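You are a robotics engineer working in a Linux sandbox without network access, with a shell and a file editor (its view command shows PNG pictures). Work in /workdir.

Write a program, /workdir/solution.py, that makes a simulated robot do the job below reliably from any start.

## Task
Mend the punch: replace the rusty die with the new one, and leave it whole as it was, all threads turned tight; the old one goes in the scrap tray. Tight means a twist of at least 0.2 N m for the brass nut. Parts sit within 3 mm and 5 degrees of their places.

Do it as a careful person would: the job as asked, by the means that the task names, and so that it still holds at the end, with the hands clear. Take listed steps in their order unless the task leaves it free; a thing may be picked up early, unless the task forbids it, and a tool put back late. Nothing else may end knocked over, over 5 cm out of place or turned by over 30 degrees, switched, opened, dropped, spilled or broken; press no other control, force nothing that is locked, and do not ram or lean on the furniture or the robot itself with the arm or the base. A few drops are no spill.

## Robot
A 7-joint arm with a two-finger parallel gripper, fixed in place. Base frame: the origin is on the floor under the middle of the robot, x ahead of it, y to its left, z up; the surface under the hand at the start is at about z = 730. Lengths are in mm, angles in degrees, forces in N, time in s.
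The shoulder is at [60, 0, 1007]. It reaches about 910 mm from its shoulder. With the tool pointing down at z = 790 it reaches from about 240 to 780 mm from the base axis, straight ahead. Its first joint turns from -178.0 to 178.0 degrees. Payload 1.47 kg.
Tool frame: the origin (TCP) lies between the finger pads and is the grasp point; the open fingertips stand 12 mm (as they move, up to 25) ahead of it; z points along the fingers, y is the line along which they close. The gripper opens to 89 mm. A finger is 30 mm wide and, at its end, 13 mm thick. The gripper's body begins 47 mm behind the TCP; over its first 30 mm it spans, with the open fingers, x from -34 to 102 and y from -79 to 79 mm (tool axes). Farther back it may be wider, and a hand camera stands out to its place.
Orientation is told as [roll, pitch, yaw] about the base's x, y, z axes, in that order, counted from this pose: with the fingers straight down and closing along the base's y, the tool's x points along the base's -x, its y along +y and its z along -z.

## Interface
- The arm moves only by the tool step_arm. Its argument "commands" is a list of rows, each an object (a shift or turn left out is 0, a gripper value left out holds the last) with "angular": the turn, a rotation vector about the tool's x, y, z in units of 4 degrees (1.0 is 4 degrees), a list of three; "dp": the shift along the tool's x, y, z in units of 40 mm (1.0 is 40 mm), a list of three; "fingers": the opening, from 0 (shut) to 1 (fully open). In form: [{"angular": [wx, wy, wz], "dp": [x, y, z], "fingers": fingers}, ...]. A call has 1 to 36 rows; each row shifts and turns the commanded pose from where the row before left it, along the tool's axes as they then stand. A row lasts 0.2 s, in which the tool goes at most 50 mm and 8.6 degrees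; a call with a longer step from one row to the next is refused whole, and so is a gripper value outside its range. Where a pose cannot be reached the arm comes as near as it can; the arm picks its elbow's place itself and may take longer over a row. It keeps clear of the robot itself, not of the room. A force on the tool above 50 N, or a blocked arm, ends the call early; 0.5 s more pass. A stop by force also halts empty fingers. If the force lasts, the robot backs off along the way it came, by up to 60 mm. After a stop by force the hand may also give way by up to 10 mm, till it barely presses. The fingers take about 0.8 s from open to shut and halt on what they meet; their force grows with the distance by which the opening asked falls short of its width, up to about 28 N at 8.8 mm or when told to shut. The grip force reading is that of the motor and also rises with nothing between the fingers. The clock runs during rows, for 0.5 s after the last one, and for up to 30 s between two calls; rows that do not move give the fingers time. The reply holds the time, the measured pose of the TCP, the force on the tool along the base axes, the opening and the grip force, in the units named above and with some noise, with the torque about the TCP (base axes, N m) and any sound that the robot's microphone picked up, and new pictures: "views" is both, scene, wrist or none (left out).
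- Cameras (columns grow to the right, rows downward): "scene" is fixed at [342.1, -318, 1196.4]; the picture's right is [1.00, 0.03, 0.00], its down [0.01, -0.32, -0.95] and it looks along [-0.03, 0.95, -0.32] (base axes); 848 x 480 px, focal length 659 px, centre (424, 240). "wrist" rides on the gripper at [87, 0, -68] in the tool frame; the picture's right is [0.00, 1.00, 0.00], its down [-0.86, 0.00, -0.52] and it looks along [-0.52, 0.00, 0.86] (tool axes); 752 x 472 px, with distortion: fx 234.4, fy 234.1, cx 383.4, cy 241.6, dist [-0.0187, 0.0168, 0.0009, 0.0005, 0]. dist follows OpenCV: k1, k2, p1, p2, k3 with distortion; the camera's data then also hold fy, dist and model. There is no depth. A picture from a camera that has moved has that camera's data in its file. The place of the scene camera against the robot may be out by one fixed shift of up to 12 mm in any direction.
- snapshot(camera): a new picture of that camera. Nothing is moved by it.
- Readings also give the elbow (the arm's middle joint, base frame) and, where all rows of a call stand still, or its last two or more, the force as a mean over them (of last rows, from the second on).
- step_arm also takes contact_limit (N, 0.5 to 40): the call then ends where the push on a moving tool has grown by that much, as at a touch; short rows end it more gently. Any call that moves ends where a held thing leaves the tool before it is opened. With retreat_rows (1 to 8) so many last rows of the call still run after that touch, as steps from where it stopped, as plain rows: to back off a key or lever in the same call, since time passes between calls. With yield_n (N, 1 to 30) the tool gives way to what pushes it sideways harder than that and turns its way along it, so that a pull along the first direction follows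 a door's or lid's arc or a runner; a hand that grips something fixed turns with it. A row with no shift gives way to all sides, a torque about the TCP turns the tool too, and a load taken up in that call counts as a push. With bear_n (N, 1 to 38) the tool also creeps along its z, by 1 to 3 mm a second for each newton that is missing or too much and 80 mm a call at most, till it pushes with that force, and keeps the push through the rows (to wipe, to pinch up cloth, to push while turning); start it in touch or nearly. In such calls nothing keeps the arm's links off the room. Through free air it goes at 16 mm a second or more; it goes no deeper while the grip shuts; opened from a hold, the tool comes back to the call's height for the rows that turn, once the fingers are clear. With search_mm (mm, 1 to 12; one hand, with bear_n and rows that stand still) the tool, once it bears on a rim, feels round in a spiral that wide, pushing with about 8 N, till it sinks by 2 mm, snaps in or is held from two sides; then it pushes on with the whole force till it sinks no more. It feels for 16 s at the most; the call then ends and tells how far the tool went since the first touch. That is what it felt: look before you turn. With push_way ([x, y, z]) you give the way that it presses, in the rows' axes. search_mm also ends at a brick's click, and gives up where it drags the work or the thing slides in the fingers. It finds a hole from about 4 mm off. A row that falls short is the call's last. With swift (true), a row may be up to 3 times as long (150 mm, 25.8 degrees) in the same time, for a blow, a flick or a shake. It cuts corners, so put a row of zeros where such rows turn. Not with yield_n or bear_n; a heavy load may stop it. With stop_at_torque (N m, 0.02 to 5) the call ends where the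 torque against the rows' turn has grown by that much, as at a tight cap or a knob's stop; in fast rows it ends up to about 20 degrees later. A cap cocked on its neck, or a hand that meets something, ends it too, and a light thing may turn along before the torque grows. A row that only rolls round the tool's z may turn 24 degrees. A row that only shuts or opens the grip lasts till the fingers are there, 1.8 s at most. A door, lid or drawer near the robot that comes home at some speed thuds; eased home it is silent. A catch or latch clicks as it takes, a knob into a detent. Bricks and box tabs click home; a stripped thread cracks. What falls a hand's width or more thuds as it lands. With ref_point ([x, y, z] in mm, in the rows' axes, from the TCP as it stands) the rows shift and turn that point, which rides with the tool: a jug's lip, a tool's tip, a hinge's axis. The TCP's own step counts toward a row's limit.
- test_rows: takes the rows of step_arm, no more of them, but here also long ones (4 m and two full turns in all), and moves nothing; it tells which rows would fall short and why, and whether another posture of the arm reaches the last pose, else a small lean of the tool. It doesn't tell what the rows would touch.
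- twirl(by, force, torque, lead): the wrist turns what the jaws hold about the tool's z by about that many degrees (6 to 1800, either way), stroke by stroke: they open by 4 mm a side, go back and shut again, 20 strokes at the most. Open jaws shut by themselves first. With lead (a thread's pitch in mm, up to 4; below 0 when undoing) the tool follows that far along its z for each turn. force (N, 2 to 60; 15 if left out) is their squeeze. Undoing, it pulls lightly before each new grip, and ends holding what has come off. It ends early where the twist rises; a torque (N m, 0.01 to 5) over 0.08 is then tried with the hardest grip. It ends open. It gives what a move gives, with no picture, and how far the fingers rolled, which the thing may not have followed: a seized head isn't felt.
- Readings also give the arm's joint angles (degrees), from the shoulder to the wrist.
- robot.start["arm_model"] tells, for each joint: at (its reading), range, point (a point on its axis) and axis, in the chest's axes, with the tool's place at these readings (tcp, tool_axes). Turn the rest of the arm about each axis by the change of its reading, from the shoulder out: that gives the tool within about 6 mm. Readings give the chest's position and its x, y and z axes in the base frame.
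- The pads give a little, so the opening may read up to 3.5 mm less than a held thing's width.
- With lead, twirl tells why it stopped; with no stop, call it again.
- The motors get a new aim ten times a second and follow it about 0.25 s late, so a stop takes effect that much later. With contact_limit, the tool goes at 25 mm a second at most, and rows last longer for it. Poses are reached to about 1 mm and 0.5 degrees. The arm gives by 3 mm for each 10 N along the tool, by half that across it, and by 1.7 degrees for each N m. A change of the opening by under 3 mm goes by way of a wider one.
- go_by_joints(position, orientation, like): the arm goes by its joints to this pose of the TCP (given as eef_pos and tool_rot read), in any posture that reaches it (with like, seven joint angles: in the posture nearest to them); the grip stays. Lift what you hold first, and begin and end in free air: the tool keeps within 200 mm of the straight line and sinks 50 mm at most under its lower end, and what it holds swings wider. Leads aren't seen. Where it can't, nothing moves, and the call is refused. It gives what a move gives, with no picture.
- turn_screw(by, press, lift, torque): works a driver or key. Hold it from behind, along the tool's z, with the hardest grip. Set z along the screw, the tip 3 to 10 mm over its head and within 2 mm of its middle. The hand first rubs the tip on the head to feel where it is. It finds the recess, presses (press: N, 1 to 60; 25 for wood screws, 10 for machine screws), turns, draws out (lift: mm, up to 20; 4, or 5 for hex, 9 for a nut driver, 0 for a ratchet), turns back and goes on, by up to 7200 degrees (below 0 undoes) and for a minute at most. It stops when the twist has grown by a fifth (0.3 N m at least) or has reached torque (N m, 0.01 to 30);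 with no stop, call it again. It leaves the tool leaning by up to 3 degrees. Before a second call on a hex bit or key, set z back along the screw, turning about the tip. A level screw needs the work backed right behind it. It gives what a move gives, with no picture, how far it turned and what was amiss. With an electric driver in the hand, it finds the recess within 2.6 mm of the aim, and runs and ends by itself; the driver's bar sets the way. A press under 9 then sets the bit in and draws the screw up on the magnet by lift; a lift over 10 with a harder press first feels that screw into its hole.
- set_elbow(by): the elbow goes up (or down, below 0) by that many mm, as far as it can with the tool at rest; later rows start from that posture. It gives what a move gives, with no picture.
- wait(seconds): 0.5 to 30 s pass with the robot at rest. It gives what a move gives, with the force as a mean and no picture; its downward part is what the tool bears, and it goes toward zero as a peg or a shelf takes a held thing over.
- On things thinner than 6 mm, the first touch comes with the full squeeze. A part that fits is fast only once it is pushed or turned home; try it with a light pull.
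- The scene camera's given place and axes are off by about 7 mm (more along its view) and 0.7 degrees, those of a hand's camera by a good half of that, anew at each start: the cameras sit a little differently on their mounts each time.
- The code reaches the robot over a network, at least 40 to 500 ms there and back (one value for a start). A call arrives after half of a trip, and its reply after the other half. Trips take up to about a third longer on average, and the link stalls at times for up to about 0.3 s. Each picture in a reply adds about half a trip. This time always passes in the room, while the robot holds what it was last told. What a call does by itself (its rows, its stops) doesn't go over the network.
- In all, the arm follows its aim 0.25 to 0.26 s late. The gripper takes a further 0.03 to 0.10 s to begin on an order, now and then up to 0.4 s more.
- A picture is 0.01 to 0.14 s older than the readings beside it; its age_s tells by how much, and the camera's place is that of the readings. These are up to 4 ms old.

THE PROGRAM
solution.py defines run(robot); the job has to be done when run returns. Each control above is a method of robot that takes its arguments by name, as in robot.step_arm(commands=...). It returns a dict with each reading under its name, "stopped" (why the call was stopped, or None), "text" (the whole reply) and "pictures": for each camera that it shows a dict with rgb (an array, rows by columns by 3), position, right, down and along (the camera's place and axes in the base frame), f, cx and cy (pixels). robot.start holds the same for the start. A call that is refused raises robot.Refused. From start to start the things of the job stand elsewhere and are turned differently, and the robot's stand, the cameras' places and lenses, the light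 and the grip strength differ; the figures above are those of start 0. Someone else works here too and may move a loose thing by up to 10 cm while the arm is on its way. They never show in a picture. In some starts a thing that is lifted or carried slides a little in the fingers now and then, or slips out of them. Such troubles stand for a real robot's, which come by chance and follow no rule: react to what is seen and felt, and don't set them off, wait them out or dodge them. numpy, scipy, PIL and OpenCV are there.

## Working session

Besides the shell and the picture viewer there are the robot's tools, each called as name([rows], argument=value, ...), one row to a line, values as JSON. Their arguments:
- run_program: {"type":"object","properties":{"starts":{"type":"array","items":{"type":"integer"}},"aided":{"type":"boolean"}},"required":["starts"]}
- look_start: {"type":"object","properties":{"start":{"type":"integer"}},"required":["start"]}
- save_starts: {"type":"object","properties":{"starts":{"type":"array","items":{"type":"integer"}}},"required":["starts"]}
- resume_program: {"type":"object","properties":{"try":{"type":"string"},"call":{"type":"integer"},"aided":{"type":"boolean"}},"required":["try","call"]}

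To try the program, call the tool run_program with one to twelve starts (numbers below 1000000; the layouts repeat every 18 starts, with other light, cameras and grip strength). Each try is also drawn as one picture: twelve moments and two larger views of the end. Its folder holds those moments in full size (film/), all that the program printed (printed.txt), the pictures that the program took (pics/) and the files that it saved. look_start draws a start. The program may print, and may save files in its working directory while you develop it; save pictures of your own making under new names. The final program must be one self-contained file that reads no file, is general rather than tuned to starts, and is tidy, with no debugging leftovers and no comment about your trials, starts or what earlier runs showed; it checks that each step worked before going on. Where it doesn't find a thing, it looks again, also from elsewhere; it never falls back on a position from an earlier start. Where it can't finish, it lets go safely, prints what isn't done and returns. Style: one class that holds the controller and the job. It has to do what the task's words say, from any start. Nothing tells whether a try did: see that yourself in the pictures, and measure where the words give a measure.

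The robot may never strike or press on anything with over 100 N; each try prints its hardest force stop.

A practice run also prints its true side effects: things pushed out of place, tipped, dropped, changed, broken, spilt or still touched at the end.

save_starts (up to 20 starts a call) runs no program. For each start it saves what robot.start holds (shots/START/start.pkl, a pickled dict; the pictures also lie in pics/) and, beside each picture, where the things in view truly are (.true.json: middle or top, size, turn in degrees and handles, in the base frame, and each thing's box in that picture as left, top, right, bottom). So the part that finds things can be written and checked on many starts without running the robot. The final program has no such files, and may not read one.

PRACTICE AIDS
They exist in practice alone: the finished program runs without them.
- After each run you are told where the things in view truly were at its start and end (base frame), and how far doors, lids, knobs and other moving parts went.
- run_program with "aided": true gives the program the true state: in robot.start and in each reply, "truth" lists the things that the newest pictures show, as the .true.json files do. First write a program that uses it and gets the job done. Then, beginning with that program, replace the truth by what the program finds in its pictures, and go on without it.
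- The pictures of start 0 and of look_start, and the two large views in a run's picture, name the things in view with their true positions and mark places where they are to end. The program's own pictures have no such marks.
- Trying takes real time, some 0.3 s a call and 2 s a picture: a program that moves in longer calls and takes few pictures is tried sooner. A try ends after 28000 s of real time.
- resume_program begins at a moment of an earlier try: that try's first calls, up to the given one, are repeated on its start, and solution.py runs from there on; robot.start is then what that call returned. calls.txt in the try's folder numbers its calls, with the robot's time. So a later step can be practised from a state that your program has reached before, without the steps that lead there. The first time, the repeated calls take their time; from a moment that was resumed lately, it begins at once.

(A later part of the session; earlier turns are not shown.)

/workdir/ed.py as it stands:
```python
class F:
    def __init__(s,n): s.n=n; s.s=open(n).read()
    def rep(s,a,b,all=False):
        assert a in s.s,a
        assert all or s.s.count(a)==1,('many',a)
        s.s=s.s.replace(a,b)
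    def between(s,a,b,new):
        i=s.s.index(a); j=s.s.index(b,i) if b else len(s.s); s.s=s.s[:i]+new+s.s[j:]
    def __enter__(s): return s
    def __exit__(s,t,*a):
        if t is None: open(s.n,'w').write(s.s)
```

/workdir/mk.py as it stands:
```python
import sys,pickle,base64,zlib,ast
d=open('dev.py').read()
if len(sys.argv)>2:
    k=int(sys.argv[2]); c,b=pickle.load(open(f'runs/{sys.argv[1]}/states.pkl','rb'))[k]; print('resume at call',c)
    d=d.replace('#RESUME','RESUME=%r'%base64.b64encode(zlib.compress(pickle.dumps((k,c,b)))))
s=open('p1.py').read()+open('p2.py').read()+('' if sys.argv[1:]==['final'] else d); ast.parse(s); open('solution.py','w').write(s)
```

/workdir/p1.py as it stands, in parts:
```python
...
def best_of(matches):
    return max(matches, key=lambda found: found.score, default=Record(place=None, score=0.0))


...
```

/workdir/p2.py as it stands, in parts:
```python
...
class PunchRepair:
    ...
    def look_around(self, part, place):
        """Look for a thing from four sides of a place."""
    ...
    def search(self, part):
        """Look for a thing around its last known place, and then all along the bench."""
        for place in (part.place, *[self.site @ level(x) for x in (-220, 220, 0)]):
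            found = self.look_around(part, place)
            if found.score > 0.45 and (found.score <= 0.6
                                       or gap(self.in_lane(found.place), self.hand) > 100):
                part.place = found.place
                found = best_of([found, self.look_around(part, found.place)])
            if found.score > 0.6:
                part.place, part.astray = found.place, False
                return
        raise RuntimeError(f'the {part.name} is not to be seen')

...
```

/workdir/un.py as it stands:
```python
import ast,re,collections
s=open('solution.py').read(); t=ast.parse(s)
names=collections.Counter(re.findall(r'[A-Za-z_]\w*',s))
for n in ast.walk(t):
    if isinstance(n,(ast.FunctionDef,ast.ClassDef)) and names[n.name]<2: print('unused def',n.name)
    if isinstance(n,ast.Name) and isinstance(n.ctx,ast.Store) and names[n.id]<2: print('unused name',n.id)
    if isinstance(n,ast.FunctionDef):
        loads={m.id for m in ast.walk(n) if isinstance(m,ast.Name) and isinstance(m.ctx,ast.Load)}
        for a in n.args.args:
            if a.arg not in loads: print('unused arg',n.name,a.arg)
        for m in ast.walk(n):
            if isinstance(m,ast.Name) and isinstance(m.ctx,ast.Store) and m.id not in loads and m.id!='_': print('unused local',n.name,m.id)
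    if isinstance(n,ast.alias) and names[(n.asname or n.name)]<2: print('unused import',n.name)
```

```bash
cd /workdir && sed -n 521,1018p p2.py
```

```text
    def hover(self, place, height):
        """Bring the held part over a place; returns the pose of the hand that puts it there."""
        self.travel(lifted(place @ inv(self.hold), height))
        self.measure_hold()
        return place @ inv(self.hold)

    def set_down(self, goal, floor=BENCH, slack=7):
        """Lower the held part from above the goal onto a floor at this height, and let go."""
        goal = self.within_reach(goal)
        goal = lifted(goal, floor - apply(goal, self.load_points())[:, 2].min())
        self.move(lifted(goal, self.hand[2, 3] - goal[2, 3]))
        early = self.lower(lifted(goal, -50), 3) - 50
        if early > slack:
            self.wood &= norm((self.map_points() - goal[:3, 3])[..., :2], axis=-1) > 30
            self.hold = lifted(self.hold, -early)  # or else the part hangs lower than is known
            self.rise(15)
            raise InterruptedError(f'something is in the way of the {self.held.name}')
        self.let_go(self.opening + 12)
        self.move(self.within_reach(self.hand @ level(z=36)), 5, contact_limit=14)

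    def park(self):
        """Stand the held part on a free place of the bench."""
        part = self.held
        turn = wrap(yaw_of(self.hand @ self.hold) - yaw_of(self.site))
        yaw = yaw_of(self.site) + (180 * round(turn / 180) if part.shape.turn else turn)
        spot = self.free_spot([level(yaw=yaw) @ inv(self.hold)], 36) @ self.hold
        self.set_down(self.hover(spot, 20))
        part.place = level(*part.place[:2, 3], BENCH, yaw_of(part.place))

    def tray_pose(self, hold):
        """The pose of the hand that brings a part, held like this, to the floor of the tray."""
        return self.easiest([self.tray.place @ level(z=6, yaw=turn) @ inv(hold)
                             for turn in range(0, 360, 90)], min(self.opening + 30, 89))

    def scrapped(self, part):
        """Whether this part is the rusty die, and is known to lie in the tray."""
        middle = apply(inv(self.tray.place) @ part.place, part.shape.middle)
        return (part is self.rusty and not part.astray and middle[2] < 40
                and inside(box(45, 36), middle[:2]))

    def check_tray(self):
        """Look down into the tray. True if the rusty die lies there."""
        found = self.detect(self.look(), self.rusty, self.tray.place[:3, 3], 60, BENCH + 4)
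        if found.score > 0.6:
            self.rusty.place = found.place
        self.rusty.astray = found.score <= 0.6
        return self.scrapped(self.rusty)

    def scrap(self):
        """Lay the held die into the tray and see that it lies there."""
        self.approach(self.tray, lambda: self.tray_pose(self.hold), 70)
        self.measure_hold()
        self.set_down(self.tray_pose(self.hold), BENCH + 4)
        self.set_fingers(89)
        self.rise(30)
        if not self.check_tray():
            raise InterruptedError('the rusty die is not seen in the tray')

    def enter(self, place, entry):
        """Hold the part just above the height at which it meets its guides."""
        part = self.held
        goal = self.hover(place, entry + 8)
        offset = self.hold[:3, 3] + UP * part.shape.grip
        if norm(lean_of(self.hold)) > 6 or abs(offset[0]) > 5 or not -5 < offset[2] < 2:
            raise InterruptedError(f'the {part.name} needs a better grip')
        self.settle(lifted(goal, entry + 2.5))
        return goal

    def push_home(self, goal, force, slack):
        """Go down the guides, feeling for them where the part catches."""
        short = self.lower(lifted(goal, -2), force) - 2
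        for _ in range(2):
            if short < slack:
                return
            self.send([{}] * 3, bear_n=force, search_mm=3)
            short = self.hand[2, 3] - goal[2, 3]
            if short >= slack:
                short = self.lower(lifted(self.hand, -short - 2), force) - 2
        if short >= slack:
            self.lift_clear()
            raise InterruptedError(f'the {self.held.name} does not go in')

    def insert(self, entry):
        """Put the held part in its place in the punch and see that it lies there."""
        part = self.held
        self.push_home(self.enter(part.home, entry), 7, 2)
        self.let_go(self.opening + 12)
        self.rise(40)
        self.set_fingers(89)
        found = resting_fit(self.look(), part.shape, [part.home])
        error = inv(part.home) @ found.place
        part.place = found.place
        if found.score < 0.6 or norm(error[:3, 3]) > 2.6 or norm(rotation_of(error)) > 4:
            part.astray = True
            raise InterruptedError(f'the {part.name} does not lie in its place')

    def transfer(self, part, deliver, *arguments):
        """Take a part and deliver it, starting over after each mishap."""
        for attempt in range(10):
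            try:
                if attempt and self.held:
                    self.lay_down()
                if part.astray:
                    self.retrieve(part)
                if not self.held:
                    if self.scrapped(part):
                        return
                    self.pick(part)
                deliver(*arguments)
                return
            except InterruptedError as mishap:
                self.recover(mishap)
        raise RuntimeError(f'the {part.name} could not be put in its place')

    def recover(self, mishap):
        print(f'Trying again: {mishap}.')
        if not self.held:
            self.set_fingers(self.opening + 10)
            self.rise(30)

    # ------------------------------------------------------------------------ fallen parts

    def retrieve(self, part):
        """Find a thing that has gone astray, and see that it stands upright and free."""
        for _ in range(6):
            self.search(part)
            if part is self.tray or self.scrapped(part):
                return
            if part.shape.reversible and part.place[2, 2] < 0:
                part.place = part.place @ pose(2 * part.shape.middle, (180, 0, 0))
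            if norm(lean_of(part.place)) < 7:
                if part.place[2, 3] < BENCH + 3:
                    part.place = level(*part.place[:2, 3], BENCH, yaw_of(part.place))
                if self.grip_crowding(self.grasp_pose(part), part.shape.width, part) < 1:
                    return
            self.take_as_it_lies(part)
            self.lay_down()
        raise RuntimeError(f'the {part.name} cannot be stood upright')

    @staticmethod
    def best_pitch(shape, hold):
        """The pitch of the hand that does most to right a part held like this, and its cost.

        What cannot be stood upright at once is stood on its end, to be gripped anew.
        """
        ends = np.cross((0, 1, 0), hold[:3, 2]) if not shape.turn else hold[:3, 0]
        aims = [(hold[:3, 2], 0, 1), (ends, 30, 4), (-ends, 30, 4)]
        aims += [(-hold[:3, 2], 0, 1)] * shape.reversible
        choices = [(200.0, 0.0)]
        for (x, _, z), extra, weight in aims:
            if np.hypot(x, z) > 0.9:
                needed = np.degrees(np.arctan2(-x, z))
                pitch = np.clip(needed, *PITCHES)
                choices.append((extra + weight * abs(needed - pitch), pitch))
        return min(choices)

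    @staticmethod
    def pinches(part):
        """The lines along which fingers can close on a part: direction, middle, width and cost."""
        shape, height = part.shape, part.shape.hull[:, 2].max()
        across = np.cross(UP, part.place[:3, 2]) @ part.place[:3, :3]
        lines = [(UP, UP * height / 2, height, 0)]
        for body, cost in zip(shape.solids[::3], (0, 25)):  # the main solid, and a knob
            yaws = (0, 90)
            if len(body.outline) > 4:
                yaws = np.degrees(np.arctan2(across[1], across[0])) + np.arange(0, 180, 20)
            for axis in (level(yaw=yaw)[:3, 0] for yaw in yaws):
                lines.append((axis, body.corners.mean(0), np.ptp(body.corners @ axis), cost))
        shifts = (0, -0.3, 0.3) if shape.turn else (0,)
        return [(side * axis, middle + shift * shape.hull[:, 0].max() * np.array([1, 0, 0]), width,
                 cost + 60 * abs(shift))
                for (axis, middle, width, cost), side, shift in product(lines, (1, -1), shifts)
                if width < 70 and not (shift and (cost or axis[0] > 0.5))]

    def grips(self, part):
        """Ways to take a part however it lies, the best first: the hand's pose and the width."""
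        result = []
        for axis, middle, width, extra in self.pinches(part):
            closing, middle = part.place[:3, :3] @ axis, apply(part.place, middle)
            if abs(closing[2]) > 0.72:
                continue
            frame = (level(*middle, np.degrees(np.arctan2(-closing[0], closing[1])))
                     @ pose(turn=(np.degrees(np.arcsin(closing[2])), 0, 0)))
            for pitch in np.linspace(*PITCHES, 12):
                hand = frame @ pose(turn=(0, pitch, 0))
                cost, final = self.best_pitch(part.shape, inv(hand) @ part.place)
                cost += extra + abs(pitch) / 6 + abs(final) / 10 + 20 * abs(closing[2])
                for x, depth in product((0, -4, 4, -8, 8), (12, 16, 19, 21, 23, 25)):
                    result.append((cost + 1.5 * abs(x) + (depth - 12) ** 2 / 6,
                                   hand @ level(x, 0, depth), width))
        return [grip[1:] for grip in sorted(result, key=lambda grip: grip[0])]

    def grip_crowding(self, hand, width, part):
        """How near the hand comes to other things on its way to a grip, and as it shuts."""
        return sum(self.crowding(hand @ level(z=back), width + spare, part)
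                   for back, spare in ((25, 12), (0, 12), (0, -4)))

    def best_grip(self, part):
        """The best grip for which there is room, or else the least crowded one."""
        crowded = []
        for hand, width in self.grips(part):
            if apply(hand, hand_hull(round(width + 12))[0])[:, 2].min() < BENCH + 0.5:
                continue
            x, y, z = apply(inv(hand) @ part.place, part.shape.hull).T
            if z.max() > 43 or np.any((abs(x) < 16) & (abs(y) > width / 2 + 1.5) & (z > -25)):
                continue  # the part itself is in the way of the palm or the fingers
            if self.stretch(hand) > REACH or norm(lean_of(hand)) > 30 and self.strained(hand):
                continue
            crowding = self.grip_crowding(hand, width, part)
            if crowding == 0:
                return hand, width
            crowded.append((crowding, hand, width))
        if not crowded:
            raise RuntimeError(f'the {part.name} lies out of reach')
        return min(crowded, key=lambda grip: grip[0])[1:]

    def take_as_it_lies(self, part):
        """Pick up a part that has fallen over, or lies too close to other things."""
        hand, width = self.best_grip(part)
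        self.set_fingers(width + 12)
        self.swing(hand @ level(z=50))
        self.move(hand @ level(z=50), 8, contact_limit=8)
        self.settle(hand @ level(z=50))
        self.move(hand, 4, contact_limit=5)
        self.close_on(part, width)
        self.lift_clear()

    def lay_down(self):
        """Put the held part on a free place, turned as far toward upright as the hand can."""
        part, pitch = self.held, self.best_pitch(self.held.shape, self.hold)[1]
        spot = self.free_spot([level(yaw=yaw) @ pose(turn=(0, pitch, 0))
                               for yaw in yaw_of(self.site) + np.arange(0, 360, 30)], 60)
        self.swing(lifted(spot, 20))
        self.set_down(spot, slack=np.inf)
        self.travel(upright(self.hand))
        self.set_fingers(89)
        part.astray = True

    # ------------------------------------------------------------------------ the nuts

    def centre_on(self, nut, rise=0.0):
        """The level hand pose at a nut on its post, turned as the hand is now."""
        return level(*nut.home[:2, 3], nut.home[2, 3] + NUT.grip + rise, yaw_of(self.hand))

    def wind(self, wrist):
        """Roll the hand until the wrist joint is near this angle."""
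        self.send(self.roll_rows(self.wrist_angle - wrist, 23))

    def regrip(self, nut, wrist, rise=0.0):
        """Take a nut on its post anew, with the wrist wound to this angle."""
        self.let_go(NUT_OPENING)
        self.wind(wrist)
        self.move(self.centre_on(nut, rise))
        self.set_fingers(0)
        if self.opening < NUT.width - 4:
            nut.astray = True
            raise InterruptedError('the nut is no longer on its post')

    def braced_stroke(self, nut, press, way=1):
        """Turn a nut that slips in the fingers: the way is 1 to undo it and -1 to do it up.

        With the hand tilted and one fingertip pressed on the head beside the nut, that finger
        bears on the knurl harder than the gripper alone can squeeze.
        """
        side = np.sign((inv(self.punch) @ nut.home)[0, 3])
        pivot = {'ref_point': [0, 0, 18]}

        def axes():
            along = -side * way * level(yaw=yaw_of(self.hand))[:3, 0]
            return np.array([along, way * np.cross(UP, along), UP])

        def step(shift, turn):
            to_hand = self.hand[:3, :3].T @ axes().T
            return self.row(to_hand @ shift, way * to_hand @ turn)

        start = level(*self.centre_on(nut, 2)[:3, 3], yaw_of(self.punch) - 90 - 5 * way)
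        self.move(start)
        self.settle(start)
        self.send([step((0, 0, 0), (-3, 4, 0)), {'fingers': 0}, {}], **pivot)
        for count in range(20):
            force = axes() @ self.state['force']
            offset = axes() @ (apply(self.hand, -18 * UP) - nut.home[:3, 3])
            along = 0.3 * (force[0] - 0.7 * press) if 4 <= count <= 6 else 0.9 * (3 - offset[0])
            shift = along, 0.15 * force[1], np.clip(0.35 * (force[2] - press), -5, 5)
            if not self.send([step(shift, (0, 0, 5 * (count >= 6)))], **pivot):
                break
        self.relax()
        self.set_fingers(NUT_OPENING)
        self.relax()
        self.move(self.centre_on(nut, 2))

    def relax(self):
        """Give way until nothing pushes on the hand."""
        for _ in range(5):
            if norm(self.state['force']) < 3:
                break
            self.send([self.row(self.hand[:3, :3].T @ self.state['force'] / 3)])

    def loosen(self, nut):
        """Undo a tight nut, ever more firmly, until it turns with little torque."""
        for press in (0, 20, 24, 28, 28):
            if press:
                self.braced_stroke(nut, press)
            else:
                self.regrip(nut, 110)
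                self.send(self.roll_rows(75, 5))
            self.regrip(nut, max(self.wrist_angle, -60))
            if self.send(self.roll_rows(42, 6), stop_at_torque=0.14):
                return
            self.set_fingers(NUT_OPENING)
        raise RuntimeError('a nut is too tight for the fingers')

    def feel_top(self, nut):
        """The hand's height when its fingertips rest on a nut, on both sides of the post."""
        self.let_go(NUT_OPENING)
        self.move(self.centre_on(nut, 28))
        self.set_fingers(12)
        self.lower(self.centre_on(nut, 6), 2)
        self.send([{}] * 6, bear_n=4)
        height = self.hand[2, 3]
        self.move(lifted(self.hand, 7))
        self.set_fingers(NUT_OPENING)
        return height

    def go_to_nut(self, nut):
        self.set_fingers(NUT_OPENING)
        self.travel(self.centre_on(nut, 28))

    def straddle(self, nut, rise=0.0):
        """Bring the open fingers down on both sides of a nut."""
        self.settle(self.centre_on(nut, rise + 17))
        if self.lower(self.centre_on(nut, rise), 5) > 4:
            self.rise(8)
            self.settle(self.centre_on(nut, rise + 17))
            if self.lower(self.centre_on(nut, rise), 5) > 4:
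                raise RuntimeError('the fingers do not pass over a nut')

    def unscrew(self, nut, rise=0.0):
        """Turn a loose nut, which stands that much above its seat, off its post and hold it."""
        for _ in range(14):
            self.regrip(nut, 145, min(rise, 8.5))
            self.send(self.roll_rows(STROKE, 23, LEAD))
            rise += LEAD
            if rise > 6.5 and self.rise(8, 5):
                nut.place = self.hand @ level(z=-NUT.grip)
                self.close_on(nut, NUT.width)
                return self.lift_clear()
        raise RuntimeError('a nut does not come off')

    def take_off(self, nut):
        """Note how high a nut stands, unscrew it and leave it on the bench."""
        self.go_to_nut(nut)
        nut.seated = self.feel_top(nut)
        self.straddle(nut)
        self.loosen(nut)
        try:
            self.unscrew(nut)
        except InterruptedError as mishap:
            self.recover(mishap)
        self.transfer(nut, self.park)

    def screw_on(self):
        """Start the held nut on its post and turn it down to just above its seat.

        A nut that went further on its own would lever the head up at the other post.
        """
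        nut = self.held
        self.travel(self.centre_on(nut, 25))
        self.wind(-145)
        place = level(*nut.home[:3, 3], yaw_of(self.hand @ self.hold))
        self.push_home(lifted(self.enter(place, 14), 9), 4, 2.5)
        for tolerance in (0.65, 0.65, 0.65, 0.65, 0.9, 1.2):
            rise = self.feel_top(nut) - nut.seated
            if rise < -3:
                nut.astray = True
                raise InterruptedError('a nut has not stayed on its post')
            if rise < tolerance:
                nut.place = nut.home
                return
            self.straddle(nut, rise)
            depth = 0.9 * (rise - 0.3)
            strokes = int(np.ceil(depth / LEAD))
            advance = depth / strokes
            for count in range(strokes):
                self.regrip(nut, -145, rise - count * advance)
                self.send(self.roll_rows(-360 * advance / THREAD, 23, -advance - 0.5))
        self.loosen(nut)
        self.unscrew(nut, rise)
        raise InterruptedError('a nut does not run down its thread')

    def tighten(self, nut, torque):
        """Do a nut up until it bears this torque; the fingers stay shut on it."""
        self.go_to_nut(nut)
        self.straddle(nut)
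        for share in (1, 1, 1, 1, 0.9, 0.8):
            self.regrip(nut, -90)
            self.send(self.roll_rows(-108, 3), stop_at_torque=share * torque)
            if 'torque' in (self.state['stopped'] or ''):
                return
        raise RuntimeError('a nut does not get tight')

    def leave_nut(self):
        self.set_fingers(NUT_OPENING)
        self.rise(28)

    def tighten_nuts(self):
        """Do the nuts up in turn, so that both bear alike, and end on each with a firm stroke.

        The first nut rocks the head before it bears, and is eased until the head lies level.
        """
        self.tighten(self.nuts[0], 0.16)
        self.send(self.roll_rows(72, 6))
        self.leave_nut()
        for firm, nut in product((False, True), self.nuts[::-1]):
            self.tighten(nut, 0.28)
            if firm:
                self.set_fingers(NUT_OPENING)
                self.braced_stroke(nut, 26, -1)
            self.leave_nut()

    # ------------------------------------------------------------------------ the whole job

    def prepare(self):
        """Find the punch, the new die and the tray, and map the free bench."""
        views = self.find_punch()
        self.add('punch', BASE)
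        self.add('guides', GUIDES)
        self.add('chute', CHUTE)
        self.rusty = self.add('rusty die', RUSTY_DIE, level(z=22))
        self.pad = self.add('pad', PAD, level(z=40))
        self.head = self.add('head', HEAD, level(z=43))
        self.nuts = [self.add('nut', NUT, level(x, 0, 66)) for x in POSTS]
        self.die = self.add('new die', NEW_DIE, level(z=22), astray=True)
        self.tray = self.add('scrap tray', TRAY, astray=True)
        for part, view in product((self.die, self.tray), views):
            if part.astray:
                found = self.detect(view, part, self.punch[:3, 3], 420)
                if found.score > 0.82:
                    part.place, part.astray = found.place, False
        self.map_bench(views)
        for part in (self.tray, self.die):
            if part.astray:
                self.retrieve(part)
                self.map_bench(views)

    def inspect(self):
        """See that the old die is still in the tray and the punch whole, and take the hand away."""
        self.set_fingers(89)
        self.approach(self.tray, lambda: self.tray_pose(level(z=-RUSTY_DIE.grip)), 70)
        if not self.check_tray():
            self.transfer(self.rusty, self.scrap)
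        for yaw in (90, 0, 180):
            self.travel(self.site @ level(0, 0, 165, yaw))
            if fit([self.look()], PUNCH, self.punch).score > SURE:
                return
        raise RuntimeError('the punch does not look as it did')

    def steps(self):
        return [('finding the parts', self.prepare),
                ('taking off the first nut', lambda: self.take_off(self.nuts[0])),
                ('taking off the second nut', lambda: self.take_off(self.nuts[1])),
                ('taking off the head', lambda: self.transfer(self.head, self.park)),
                ('taking off the pad', lambda: self.transfer(self.pad, self.park)),
                ('scrapping the rusty die', lambda: self.transfer(self.rusty, self.scrap)),
                ('fitting the new die', lambda: self.transfer(self.die, self.insert, 9)),
                ('fitting the pad', lambda: self.transfer(self.pad, self.insert, 40)),
                ('fitting the head', lambda: self.transfer(self.head, self.insert, 26)),
                ('fitting the first nut', lambda: self.transfer(self.nuts[0], self.screw_on)),
                ('fitting the second nut', lambda: self.transfer(self.nuts[1], self.screw_on)),
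                ('tightening the nuts', self.tighten_nuts),
                ('the last check', self.inspect)]

    def withdraw(self):
        """Put down what is held, and lift the open hand clear."""
        with suppress(InterruptedError, RuntimeError, self.robot.Refused):
            if self.held:
                self.park()
        with suppress(InterruptedError, self.robot.Refused):
            if self.held:
                self.lower(lifted(self.hand, -150), 3)
            self.let_go(self.opening + 9)
            self.rise(60)

    def run(self):
        steps = self.steps()
        for number, (_, step) in enumerate(steps):
            try:
                step()
            except (InterruptedError, RuntimeError, self.robot.Refused) as problem:
                self.withdraw()
                left = ', '.join(name for name, _ in steps[number:])
                print(f'Stopped: {problem}. Not done: {left}.')
                return
        print('The punch has its new die, and the rusty one is in the scrap tray.')


def run(robot):
    PunchRepair(robot).run()
```

```bash
cd /workdir && sed -n 340,410p p1.py
```

```text
    """A picture with its camera. The cover lists solids that may block it, with their pose."""
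    camera = pose(picture['position'])
    camera[:3, :3] = np.array([picture['right'], picture['down'], picture['along']]).T
    rgb = np.asarray(picture['rgb'], np.float32)
    return Record(rgb=rgb, masks=colour_masks(rgb, light), camera=camera, mount=np.eye(4),
                  cover=list(cover), dist=picture.get('dist', np.zeros(5)),
                  focal=np.array([picture['f'], picture.get('fy', picture['f'])]),
                  centre=np.array([picture['cx'], picture['cy']]))


def altered(record, **changes):
    return Record(**{**vars(record), **changes})


def eye_of(view):
    return (view.camera @ view.mount)[:3, 3]


def project(view, points, mount=None):
    """The pixels at which the view shows these points."""
    local = apply(inv(view.camera @ (view.mount if mount is None else mount)), points)
    depth = np.maximum(local[..., 2], 1.0)
    x, y = np.clip(local[..., 0] / depth, -3, 3), np.clip(local[..., 1] / depth, -3, 3)
    k1, k2, p1, p2, k3 = view.dist
    square = x * x + y * y
    radial = 1 + square * (k1 + square * (k2 + square * k3))
    bent = np.stack([x * radial + 2 * p1 * x * y + p2 * (square + 2 * x * x),
                     y * radial + p1 * (square + 2 * y * y) + 2 * p2 * x * y], -1)
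    return np.where(local[..., 2:] > 1, bent * view.focal + view.centre, -100.0)


def sample(image, pixels):
    """The image at a two-dimensional array of pixel positions."""
    return cv2.remap(np.asarray(image, np.float32), pixels.astype(np.float32), None,
                     cv2.INTER_LINEAR)


def in_sight(view, points, cover=()):
    """Which points are in the picture and not behind its cover, nor behind this further cover."""
    pixels = project(view, points)
    seen = ((pixels > 4) & (pixels < np.array(view.rgb.shape[1::-1]) - 5)).all(-1)
    for solids, place in (*view.cover, *cover):
        local = inv(place)
        seen[seen] = ~hidden(solids, apply(local, points[seen]), apply(local, eye_of(view)))
    return seen


def visible(view, shape, place, points):
    """Which of these points of the shape are in sight and not hidden by the shape itself."""
    return in_sight(view, apply(place, points), [(shape.solids, place)])


def visible_edges(view, shape, place):
    """The shape's edge points that this view shows clearly, and their directions.

    A matt part is seen by its silhouette. A shiny one is seen by the faces that look up,
    for its other faces mirror the bench.
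    """
    points, first, second, wall = np.split(shape.lines, (3, 6, 9), axis=1)
    rays = apply(inv(place), eye_of(view)) - points
    facing = np.array([(rays * normals).sum(1) for normals in (first, second)])
    keep = (facing[0] > 0) != (facing[1] > 0)
    if shape.shiny:
        bright = (facing > 0) & (np.array([first, second]) @ place[2, :3] > 0.5)
        side = facing[1] * wall[:, 0] * view.focal[0] / (rays ** 2).sum(1)
        apart = (side < 0.7) | (side > 3)  # two close edges blur into one
        keep = np.where(shape.outer, bright[0] & apart | bright[1], keep)
    keep[keep] = visible(view, shape, place, points[keep])
    tangents = np.cross(first[keep], second[keep])
    return points[keep], tangents / norm(tangents, axis=1, keepdims=True)
```

```bash
cd /workdir && cp p1.py p1_v049.py && cp p2.py p2_v049.py && cat > e_.py <<'EOF'
from ed import F
with F('p2.py') as f:
    f.rep("""                found = best_of([found, self.look_around(part, found.place)])
""","""                closer = self.look_around(part, found.place)
                found = closer if closer.score > 0.6 else found
""")
EOF
python e_.py && python mk.py final && python un.py; awk 'length>100{print FILENAME": "FNR}' solution.py; sed -n 690,704p solution.py; tail -5 solution.py; grep -n "truth\|open(\|pickle\|imwrite" solution.py; python -m pyflakes solution.py 2>&1 | head; wc -l solution.py
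```

```text
unused def __init__
            points = apply(found.place, shape.hull)
            exposed = np.any([in_sight(view, points) for view in views], 0).mean()
            found.score *= min(1.0, exposed / 0.45)
            found.score -= 0.05 * max(floor - 2 - points[:, 2].min(), 0)
            matches.append(found)
    return best_of(matches)


# ---------------------------------------------------------------------------- the job

BENCH = 730.0  # height of the work surface
MAP_CELL, MAP_CELLS = 4.0, 280  # the map of the bench around the punch
WRIST, REACH = 247.0, 705.0  # from the hand's origin to the wrist, and from there to the shoulder
NUT_OPENING = 35.0  # clears the nut, and the knob beside it
THREAD, STROKE = 1.25, 288.0  # the thread's pitch, and the turn that one grip gives
        print('The punch has its new die, and the rusty one is in the scrap tray.')


def run(robot):
    PunchRepair(robot).run()
python3.13: No module named pyflakes
1716 solution.py
```

run_program(starts=[306,307,308,309,310,311,312,313,314,315,316,317])

```text
start 306: the program ran to its end; ended at 1164 s after 611 calls; force stops 0; side effects: none; picture: runs/050_start306/film.png
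truly, at the start (base frame, mm): die middle [464.0, 469.0, 739.0], turned -152.0 degrees; stripper pad middle [304.0, 431.0, 777.0], turned -45.0 degrees; punch head middle [304.0, 431.0, 795.0], turned -45.0 degrees; brass nut middle [269.0, 467.0, 803.0], turned -45.0 degrees; brass nut middle [339.0, 396.0, 803.0], turned -45.0 degrees; rusty die middle [304.0, 431.0, 761.0], turned -45.0 degrees; scrap tray top [205.0, 686.0, 734.0], turned -45.0 degrees
truly, at the end (base frame, mm): die middle [304.0, 431.0, 761.0], turned -45.0 degrees; stripper pad middle [304.0, 432.0, 777.0], turned -45.0 degrees; punch head middle [304.0, 432.0, 795.0], turned -45.0 degrees; brass nut middle [269.0, 467.0, 803.0], turned 80.0 degrees; brass nut middle [339.0, 396.0, 803.0], turned -3.0 degrees; rusty die middle [206.0, 686.0, 743.0], turned -135.0 degrees; scrap tray top [205.0, 686.0, 734.0], turned -45.0 degrees; scrap tray middle [205.0, 686.0, 745.0], turned -45.0 degrees; leaflet middle [579.0, 583.0, 863.0], turned -47.0 degrees
The punch has its new die, and the rusty one is in the scrap tray.

start 307: the program ran to its end; ended at 1185 s after 646 calls; force stops 0; side effects: none; picture: runs/050_start307/film.png
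truly, at the start (base frame, mm): die middle [387.0, 403.0, 739.0], turned 139.0 degrees; stripper pad middle [198.0, 537.0, 777.0], turned -45.0 degrees; punch head middle [198.0, 537.0, 795.0], turned -45.0 degrees; brass nut middle [163.0, 573.0, 803.0], turned -45.0 degrees; brass nut middle [233.0, 502.0, 803.0], turned -45.0 degrees; rusty die middle [198.0, 537.0, 761.0], turned -45.0 degrees; scrap tray top [302.0, 623.0, 734.0], turned -130.0 degrees
truly, at the end (base frame, mm): die middle [198.0, 537.0, 761.0], turned -45.0 degrees; stripper pad middle [199.0, 538.0, 777.0], turned -45.0 degrees; punch head middle [198.0, 537.0, 795.0], turned -45.0 degrees; brass nut middle [163.0, 573.0, 803.0], turned 39.0 degrees; brass nut middle [233.0, 502.0, 803.0], turned 36.0 degrees; rusty die middle [298.0, 625.0, 743.0], turned -40.0 degrees; scrap tray top [302.0, 623.0, 734.0], turned -130.0 degrees; scrap tray middle [302.0, 623.0, 745.0], turned -130.0 degrees; leaflet middle [482.0, 773.0, 863.0], turned -40.0 degrees
Trying again: the pad needs a better grip.
The punch has its new die, and the rusty one is in the scrap tray.

start 308: the program ran to its end; ended at 1106 s after 611 calls; force stops 0; side effects: none; picture: runs/050_start308/film.png
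truly, at the start (base frame, mm): die middle [340.0, 408.0, 739.0], turned -115.0 degrees; stripper pad middle [163.0, 502.0, 777.0], turned -45.0 degrees; punch head middle [163.0, 502.0, 795.0], turned -45.0 degrees; brass nut middle [127.0, 537.0, 803.0], turned -45.0 degrees; brass nut middle [198.0, 467.0, 803.0], turned -45.0 degrees; rusty die middle [163.0, 502.0, 761.0], turned -45.0 degrees; scrap tray top [63.0, 757.0, 734.0], turned -45.0 degrees
truly, at the end (base frame, mm): die middle [162.0, 502.0, 761.0], turned -45.0 degrees; stripper pad middle [163.0, 502.0, 777.0], turned -45.0 degrees; punch head middle [162.0, 502.0, 795.0], turned -45.0 degrees; brass nut middle [127.0, 537.0, 803.0], turned -104.0 degrees; brass nut middle [198.0, 467.0, 803.0], turned -138.0 degrees; rusty die middle [64.0, 759.0, 743.0], turned -135.0 degrees; scrap tray top [63.0, 757.0, 734.0], turned -45.0 degrees; leaflet middle [416.0, 669.0, 863.0], turned -56.0 degrees; scrap tray middle [63.0, 757.0, 745.0], turned -45.0 degrees
The punch has its new die, and the rusty one is in the scrap tray.

start 309: the program ran to its end; ended at 1009 s after 608 calls; force stops 0; side effects: none; picture: runs/050_start309/film.png
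truly, at the start (base frame, mm): die middle [529.0, 530.0, 739.0], turned -103.0 degrees; stripper pad middle [339.0, 537.0, 777.0], turned -45.0 degrees; punch head middle [339.0, 537.0, 795.0], turned -45.0 degrees; brass nut middle [304.0, 573.0, 803.0], turned -45.0 degrees; brass nut middle [375.0, 502.0, 803.0], turned -45.0 degrees; rusty die middle [339.0, 537.0, 761.0], turned -45.0 degrees; scrap tray top [240.0, 792.0, 734.0], turned -45.0 degrees
truly, at the end (base frame, mm): die middle [340.0, 538.0, 761.0], turned -45.0 degrees; stripper pad middle [340.0, 538.0, 777.0], turned -45.0 degrees; punch head middle [339.0, 537.0, 795.0], turned -45.0 degrees; brass nut middle [304.0, 573.0, 803.0], turned -93.0 degrees; brass nut middle [375.0, 502.0, 803.0], turned -57.0 degrees; rusty die middle [243.0, 806.0, 743.0], turned -134.0 degrees; scrap tray top [240.0, 792.0, 734.0], turned -45.0 degrees; scrap tray middle [240.0, 792.0, 745.0], turned -45.0 degrees; leaflet middle [496.0, 851.0, 863.0], turned -58.0 degrees
The punch has its new die, and the rusty one is in the scrap tray.

start 310: the program ran to its end; ended at 978 s after 587 calls; force stops 0; side effects: none; picture: runs/050_start310/film.png
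truly, at the start (base frame, mm): die middle [282.0, 573.0, 739.0], turned 150.0 degrees; stripper pad middle [127.0, 537.0, 777.0], turned -45.0 degrees; punch head middle [127.0, 537.0, 795.0], turned -45.0 degrees; brass nut middle [92.0, 573.0, 803.0], turned -45.0 degrees; brass nut middle [163.0, 502.0, 803.0], turned -45.0 degrees; rusty die middle [127.0, 537.0, 761.0], turned -45.0 degrees; scrap tray top [28.0, 792.0, 734.0], turned -45.0 degrees
truly, at the end (base frame, mm): die middle [128.0, 538.0, 761.0], turned -45.0 degrees; stripper pad middle [127.0, 538.0, 777.0], turned -45.0 degrees; punch head middle [127.0, 538.0, 795.0], turned -45.0 degrees; brass nut middle [92.0, 573.0, 803.0], turned -112.0 degrees; brass nut middle [163.0, 502.0, 803.0], turned -159.0 degrees; rusty die middle [32.0, 805.0, 743.0], turned -135.0 degrees; scrap tray top [28.0, 792.0, 734.0], turned -45.0 degrees; scrap tray middle [28.0, 792.0, 745.0], turned -45.0 degrees; leaflet middle [296.0, 896.0, 863.0], turned -44.0 degrees
The punch has its new die, and the rusty one is in the scrap tray.

start 311: the program ran to its end; ended at 1020 s after 603 calls; force stops 0; side effects: none; picture: runs/050_start311/film.png
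truly, at the start (base frame, mm): die middle [519.0, 403.0, 739.0], turned 50.0 degrees; stripper pad middle [304.0, 431.0, 777.0], turned -45.0 degrees; punch head middle [304.0, 431.0, 795.0], turned -45.0 degrees; brass nut middle [269.0, 467.0, 803.0], turned -45.0 degrees; brass nut middle [339.0, 396.0, 803.0], turned -45.0 degrees; rusty die middle [304.0, 431.0, 761.0], turned -45.0 degrees; scrap tray top [205.0, 686.0, 734.0], turned -45.0 degrees; scrap tray middle [205.0, 686.0, 745.0], turned -45.0 degrees
truly, at the end (base frame, mm): die middle [304.0, 431.0, 761.0], turned -45.0 degrees; stripper pad middle [304.0, 432.0, 777.0], turned -45.0 degrees; punch head middle [304.0, 431.0, 795.0], turned -45.0 degrees; brass nut middle [269.0, 467.0, 803.0], turned 69.0 degrees; brass nut middle [339.0, 396.0, 803.0], turned -64.0 degrees; rusty die middle [205.0, 687.0, 743.0], turned -135.0 degrees; scrap tray top [205.0, 686.0, 734.0], turned -45.0 degrees; scrap tray middle [205.0, 686.0, 745.0], turned -45.0 degrees; leaflet middle [596.0, 634.0, 863.0], turned -41.0 degrees
The punch has its new die, and the rusty one is in the scrap tray.

start 312: the program ran to its end; ended at 256 s after 59 calls; force stops 0; side effects: none; picture: runs/050_start312/film.png
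truly, at the start (base frame, mm): die middle [461.0, 437.0, 739.0], turned -70.0 degrees; stripper pad middle [198.0, 537.0, 777.0], turned -45.0 degrees; punch head middle [198.0, 537.0, 795.0], turned -45.0 degrees; brass nut middle [163.0, 573.0, 803.0], turned -45.0 degrees; brass nut middle [233.0, 502.0, 803.0], turned -45.0 degrees; rusty die middle [198.0, 537.0, 761.0], turned -45.0 degrees; scrap tray top [99.0, 792.0, 734.0], turned -45.0 degrees
truly, at the end (base frame, mm): die middle [423.0, 402.0, 739.0], turned -53.0 degrees; stripper pad middle [198.0, 537.0, 777.0], turned -45.0 degrees; punch head middle [198.0, 537.0, 795.0], turned -45.0 degrees; brass nut middle [163.0, 573.0, 803.0], turned -45.0 degrees; brass nut middle [233.0, 502.0, 803.0], turned -45.0 degrees; rusty die middle [198.0, 537.0, 761.0], turned -45.0 degrees; scrap tray top [99.0, 792.0, 734.0], turned -45.0 degrees; leaflet middle [432.0, 707.0, 863.0], turned -47.0 degrees
Stopped: the new die slipped out of the fingers. Not done: finding the parts, taking off the first nut, taking off the second nut, taking off the head, taking off the pad, scrapping the rusty die, fitting the new die, fitting the pad, fitting the head, fitting the first nut, fitting the second nut, tightening the nuts, the last check.

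start 313: the program ran to its end; ended at 1361 s after 759 calls; force stops 0; side effects: none; picture: runs/050_start313/film.png
truly, at the start (base frame, mm): die middle [378.0, 385.0, 739.0], turned -39.0 degrees; stripper pad middle [163.0, 502.0, 777.0], turned -45.0 degrees; punch head middle [163.0, 502.0, 795.0], turned -45.0 degrees; brass nut middle [127.0, 537.0, 803.0], turned -45.0 degrees; brass nut middle [198.0, 467.0, 803.0], turned -45.0 degrees; rusty die middle [163.0, 502.0, 761.0], turned -45.0 degrees; scrap tray top [63.0, 757.0, 734.0], turned -45.0 degrees
truly, at the end (base frame, mm): die middle [163.0, 502.0, 761.0], turned -45.0 degrees; stripper pad middle [162.0, 502.0, 777.0], turned -45.0 degrees; punch head middle [163.0, 502.0, 795.0], turned -45.0 degrees; brass nut middle [127.0, 537.0, 803.0], turned -105.0 degrees; brass nut middle [198.0, 467.0, 803.0], turned -131.0 degrees; rusty die middle [63.0, 763.0, 743.0], turned -138.0 degrees; scrap tray top [63.0, 757.0, 734.0], turned -45.0 degrees; scrap tray middle [63.0, 757.0, 745.0], turned -45.0 degrees; leaflet middle [376.0, 744.0, 863.0], turned -41.0 degrees
Trying again: the head slipped out of the fingers.
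Trying again: the pad needs a better grip.
Trying again: the pad slipped out of the fingers.
The punch has its new die, and the rusty one is in the scrap tray.

start 314: the program ran to its end; ended at 1154 s after 676 calls; force stops 0; side effects: none; picture: runs/050_start314/film.png
truly, at the start (base frame, mm): die middle [201.0, 321.0, 739.0], turned -84.0 degrees; stripper pad middle [233.0, 431.0, 777.0], turned -45.0 degrees; punch head middle [233.0, 431.0, 795.0], turned -45.0 degrees; brass nut middle [198.0, 467.0, 803.0], turned -45.0 degrees; brass nut middle [269.0, 396.0, 803.0], turned -45.0 degrees; rusty die middle [233.0, 431.0, 761.0], turned -45.0 degrees; scrap tray top [134.0, 686.0, 734.0], turned -45.0 degrees; scrap tray middle [134.0, 686.0, 745.0], turned -45.0 degrees
truly, at the end (base frame, mm): die middle [234.0, 431.0, 761.0], turned -45.0 degrees; stripper pad middle [234.0, 432.0, 777.0], turned -45.0 degrees; punch head middle [234.0, 431.0, 795.0], turned -45.0 degrees; brass nut middle [198.0, 467.0, 803.0], turned -117.0 degrees; brass nut middle [269.0, 396.0, 803.0], turned 55.0 degrees; rusty die middle [134.0, 688.0, 743.0], turned -135.0 degrees; scrap tray top [134.0, 686.0, 734.0], turned -45.0 degrees; scrap tray middle [134.0, 686.0, 745.0], turned -45.0 degrees; leaflet middle [469.0, 694.0, 863.0], turned -44.0 degrees
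Trying again: the pad does not go in.
Trying again: the nut slipped out of the fingers.
The punch has its new die, and the rusty one is in the scrap tray.

start 315: the program ran to its end; ended at 1034 s after 623 calls; force stops 0; side effects: none; picture: runs/050_start315/film.png
truly, at the start (base frame, mm): die middle [528.0, 102.0, 739.0], turned -151.0 degrees; stripper pad middle [420.0, 290.0, 777.0], turned -90.0 degrees; punch head middle [420.0, 290.0, 795.0], turned -90.0 degrees; brass nut middle [420.0, 340.0, 803.0], turned -90.0 degrees; brass nut middle [420.0, 240.0, 803.0], turned -90.0 degrees; rusty die middle [420.0, 290.0, 761.0], turned -90.0 degrees; scrap tray top [558.0, 238.0, 734.0], turned -174.0 degrees
truly, at the end (base frame, mm): die middle [420.0, 290.0, 761.0], turned -89.0 degrees; stripper pad middle [420.0, 290.0, 777.0], turned -90.0 degrees; punch head middle [420.0, 289.0, 795.0], turned -90.0 degrees; brass nut middle [420.0, 340.0, 803.0], turned -174.0 degrees; brass nut middle [420.0, 240.0, 803.0], turned -23.0 degrees; rusty die middle [560.0, 239.0, 743.0], turned -84.0 degrees; scrap tray top [558.0, 238.0, 734.0], turned -174.0 degrees; scrap tray middle [558.0, 238.0, 745.0], turned -174.0 degrees; leaflet middle [775.0, 332.0, 863.0], turned -86.0 degrees
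The punch has its new die, and the rusty one is in the scrap tray.

start 316: the program ran to its end; ended at 1222 s after 678 calls; force stops 0; side effects: none; picture: runs/050_start316/film.png
truly, at the start (base frame, mm): die middle [524.0, 95.0, 739.0], turned 126.0 degrees; stripper pad middle [420.0, 240.0, 777.0], turned -90.0 degrees; punch head middle [420.0, 240.0, 795.0], turned -90.0 degrees; brass nut middle [420.0, 290.0, 803.0], turned -90.0 degrees; brass nut middle [420.0, 190.0, 803.0], turned -90.0 degrees; rusty die middle [420.0, 240.0, 761.0], turned -90.0 degrees; scrap tray top [530.0, 490.0, 734.0], turned -90.0 degrees; leaflet middle [739.0, 271.0, 863.0], turned -86.0 degrees; scrap tray middle [530.0, 490.0, 745.0], turned -90.0 degrees
truly, at the end (base frame, mm): die middle [420.0, 240.0, 761.0], turned -90.0 degrees; stripper pad middle [420.0, 240.0, 777.0], turned -90.0 degrees; punch head middle [420.0, 240.0, 795.0], turned -90.0 degrees; brass nut middle [420.0, 290.0, 803.0], turned 17.0 degrees; brass nut middle [420.0, 190.0, 803.0], turned -7.0 degrees; rusty die middle [530.0, 490.0, 743.0], turned -1.0 degrees; scrap tray top [530.0, 490.0, 734.0], turned -90.0 degrees; scrap tray middle [530.0, 490.0, 745.0], turned -90.0 degrees; leaflet middle [739.0, 271.0, 863.0], turned -86.0 degrees
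Trying again: the nut slipped out of the fingers.
The punch has its new die, and the rusty one is in the scrap tray.

start 317: the program ran to its end; ended at 1442 s after 698 calls; force stops 0; side effects: none; picture: runs/050_start317/film.png
truly, at the start (base frame, mm): die middle [401.0, 348.0, 739.0], turned 166.0 degrees; stripper pad middle [304.0, 502.0, 777.0], turned -45.0 degrees; punch head middle [304.0, 502.0, 795.0], turned -45.0 degrees; brass nut middle [269.0, 537.0, 803.0], turned -45.0 degrees; brass nut middle [339.0, 467.0, 803.0], turned -45.0 degrees; rusty die middle [304.0, 502.0, 761.0], turned -45.0 degrees; scrap tray top [205.0, 757.0, 734.0], turned -45.0 degrees
truly, at the end (base frame, mm): die middle [304.0, 503.0, 761.0], turned -45.0 degrees; stripper pad middle [304.0, 502.0, 777.0], turned -45.0 degrees; punch head middle [304.0, 502.0, 795.0], turned -45.0 degrees; brass nut middle [269.0, 537.0, 803.0], turned -128.0 degrees; brass nut middle [339.0, 467.0, 803.0], turned 28.0 degrees; rusty die middle [208.0, 763.0, 743.0], turned -135.0 degrees; scrap tray top [205.0, 757.0, 734.0], turned -45.0 degrees; scrap tray middle [205.0, 757.0, 745.0], turned -45.0 degrees; leaflet middle [554.0, 746.0, 863.0], turned -52.0 degrees
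Trying again: the head needs a better grip.
Trying again: the head needs a better grip.
Trying again: the head slipped out of the fingers.
The punch has its new die, and the rusty one is in the scrap tray.
```

```bash
cd /workdir && ls runs/050_start312 runs/050_start312/pics | head -80; cut -c1-200 runs/050_start312/calls.txt
```

```text
runs/050_start312:
calls.txt
film
film.png
pics
printed.txt
solution.py

runs/050_start312/pics:
000_scene.json
000_scene.png
000_wrist.json
000_wrist.png
003_wrist.json
003_wrist.png
005_wrist.json
005_wrist.png
008_wrist.json
008_wrist.png
010_wrist.json
010_wrist.png
013_wrist.json
013_wrist.png
017_wrist.json
017_wrist.png
019_wrist.json
019_wrist.png
023_wrist.json
023_wrist.png
026_wrist.json
026_wrist.png
029_wrist.json
029_wrist.png
032_wrist.json
032_wrist.png
036_wrist.json
036_wrist.png
039_wrist.json
039_wrist.png
041_wrist.json
041_wrist.png
044_wrist.json
044_wrist.png
048_wrist.json
048_wrist.png
052_wrist.json
052_wrist.png
055_wrist.json
055_wrist.png
059_wrist.json
059_wrist.png
1 5.5 s step_arm
2 6.5 s step_arm
3 7.6 s step_arm
4 8.6 s step_arm
5 12.3 s step_arm
6 13.2 s step_arm
7 15.3 s step_arm
8 16.4 s step_arm
9 19.8 s step_arm
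10 20.7 s step_arm
11 24.4 s step_arm
12 25.5 s set_elbow
13 26.4 s step_arm
14 28.6 s step_arm
15 29.5 s step_arm
16 58.5 s step_arm
17 60.2 s step_arm
18 61.1 s step_arm
19 65.3 s step_arm
20 66.3 s step_arm
21 70.5 s step_arm
22 71.4 s step_arm
23 76.0 s step_arm
24 76.9 s step_arm
25 114.9 s step_arm
26 116.6 s step_arm
27 117.5 s step_arm
28 121.8 s step_arm
29 122.7 s step_arm
30 127.2 s step_arm
31 128.1 s step_arm
32 132.6 s step_arm
33 133.5 s step_arm
34 170.6 s step_arm
35 171.6 s set_elbow
36 172.5 s step_arm
37 181.0 s step_arm
38 182.5 s step_arm
39 183.4 s step_arm
40 187.9 s step_arm
41 188.9 s set_elbow
42 189.8 s step_arm
43 194.3 s step_arm
44 195.3 s set_elbow
45 196.3 s step_arm
46 227.7 s step_arm
47 229.1 s step_arm
48 230.1 s set_elbow
49 234.7 s step_arm
50 236.2 s step_arm
51 237.2 s step_arm
52 238.1 s step_arm
53 241.4 s step_arm
54 242.9 s step_arm
55 244.3 s step_arm
56 248.1 s step_arm
57 251.5 s step_arm
58 252.6 s step_arm
59 255.7 s step_arm
```

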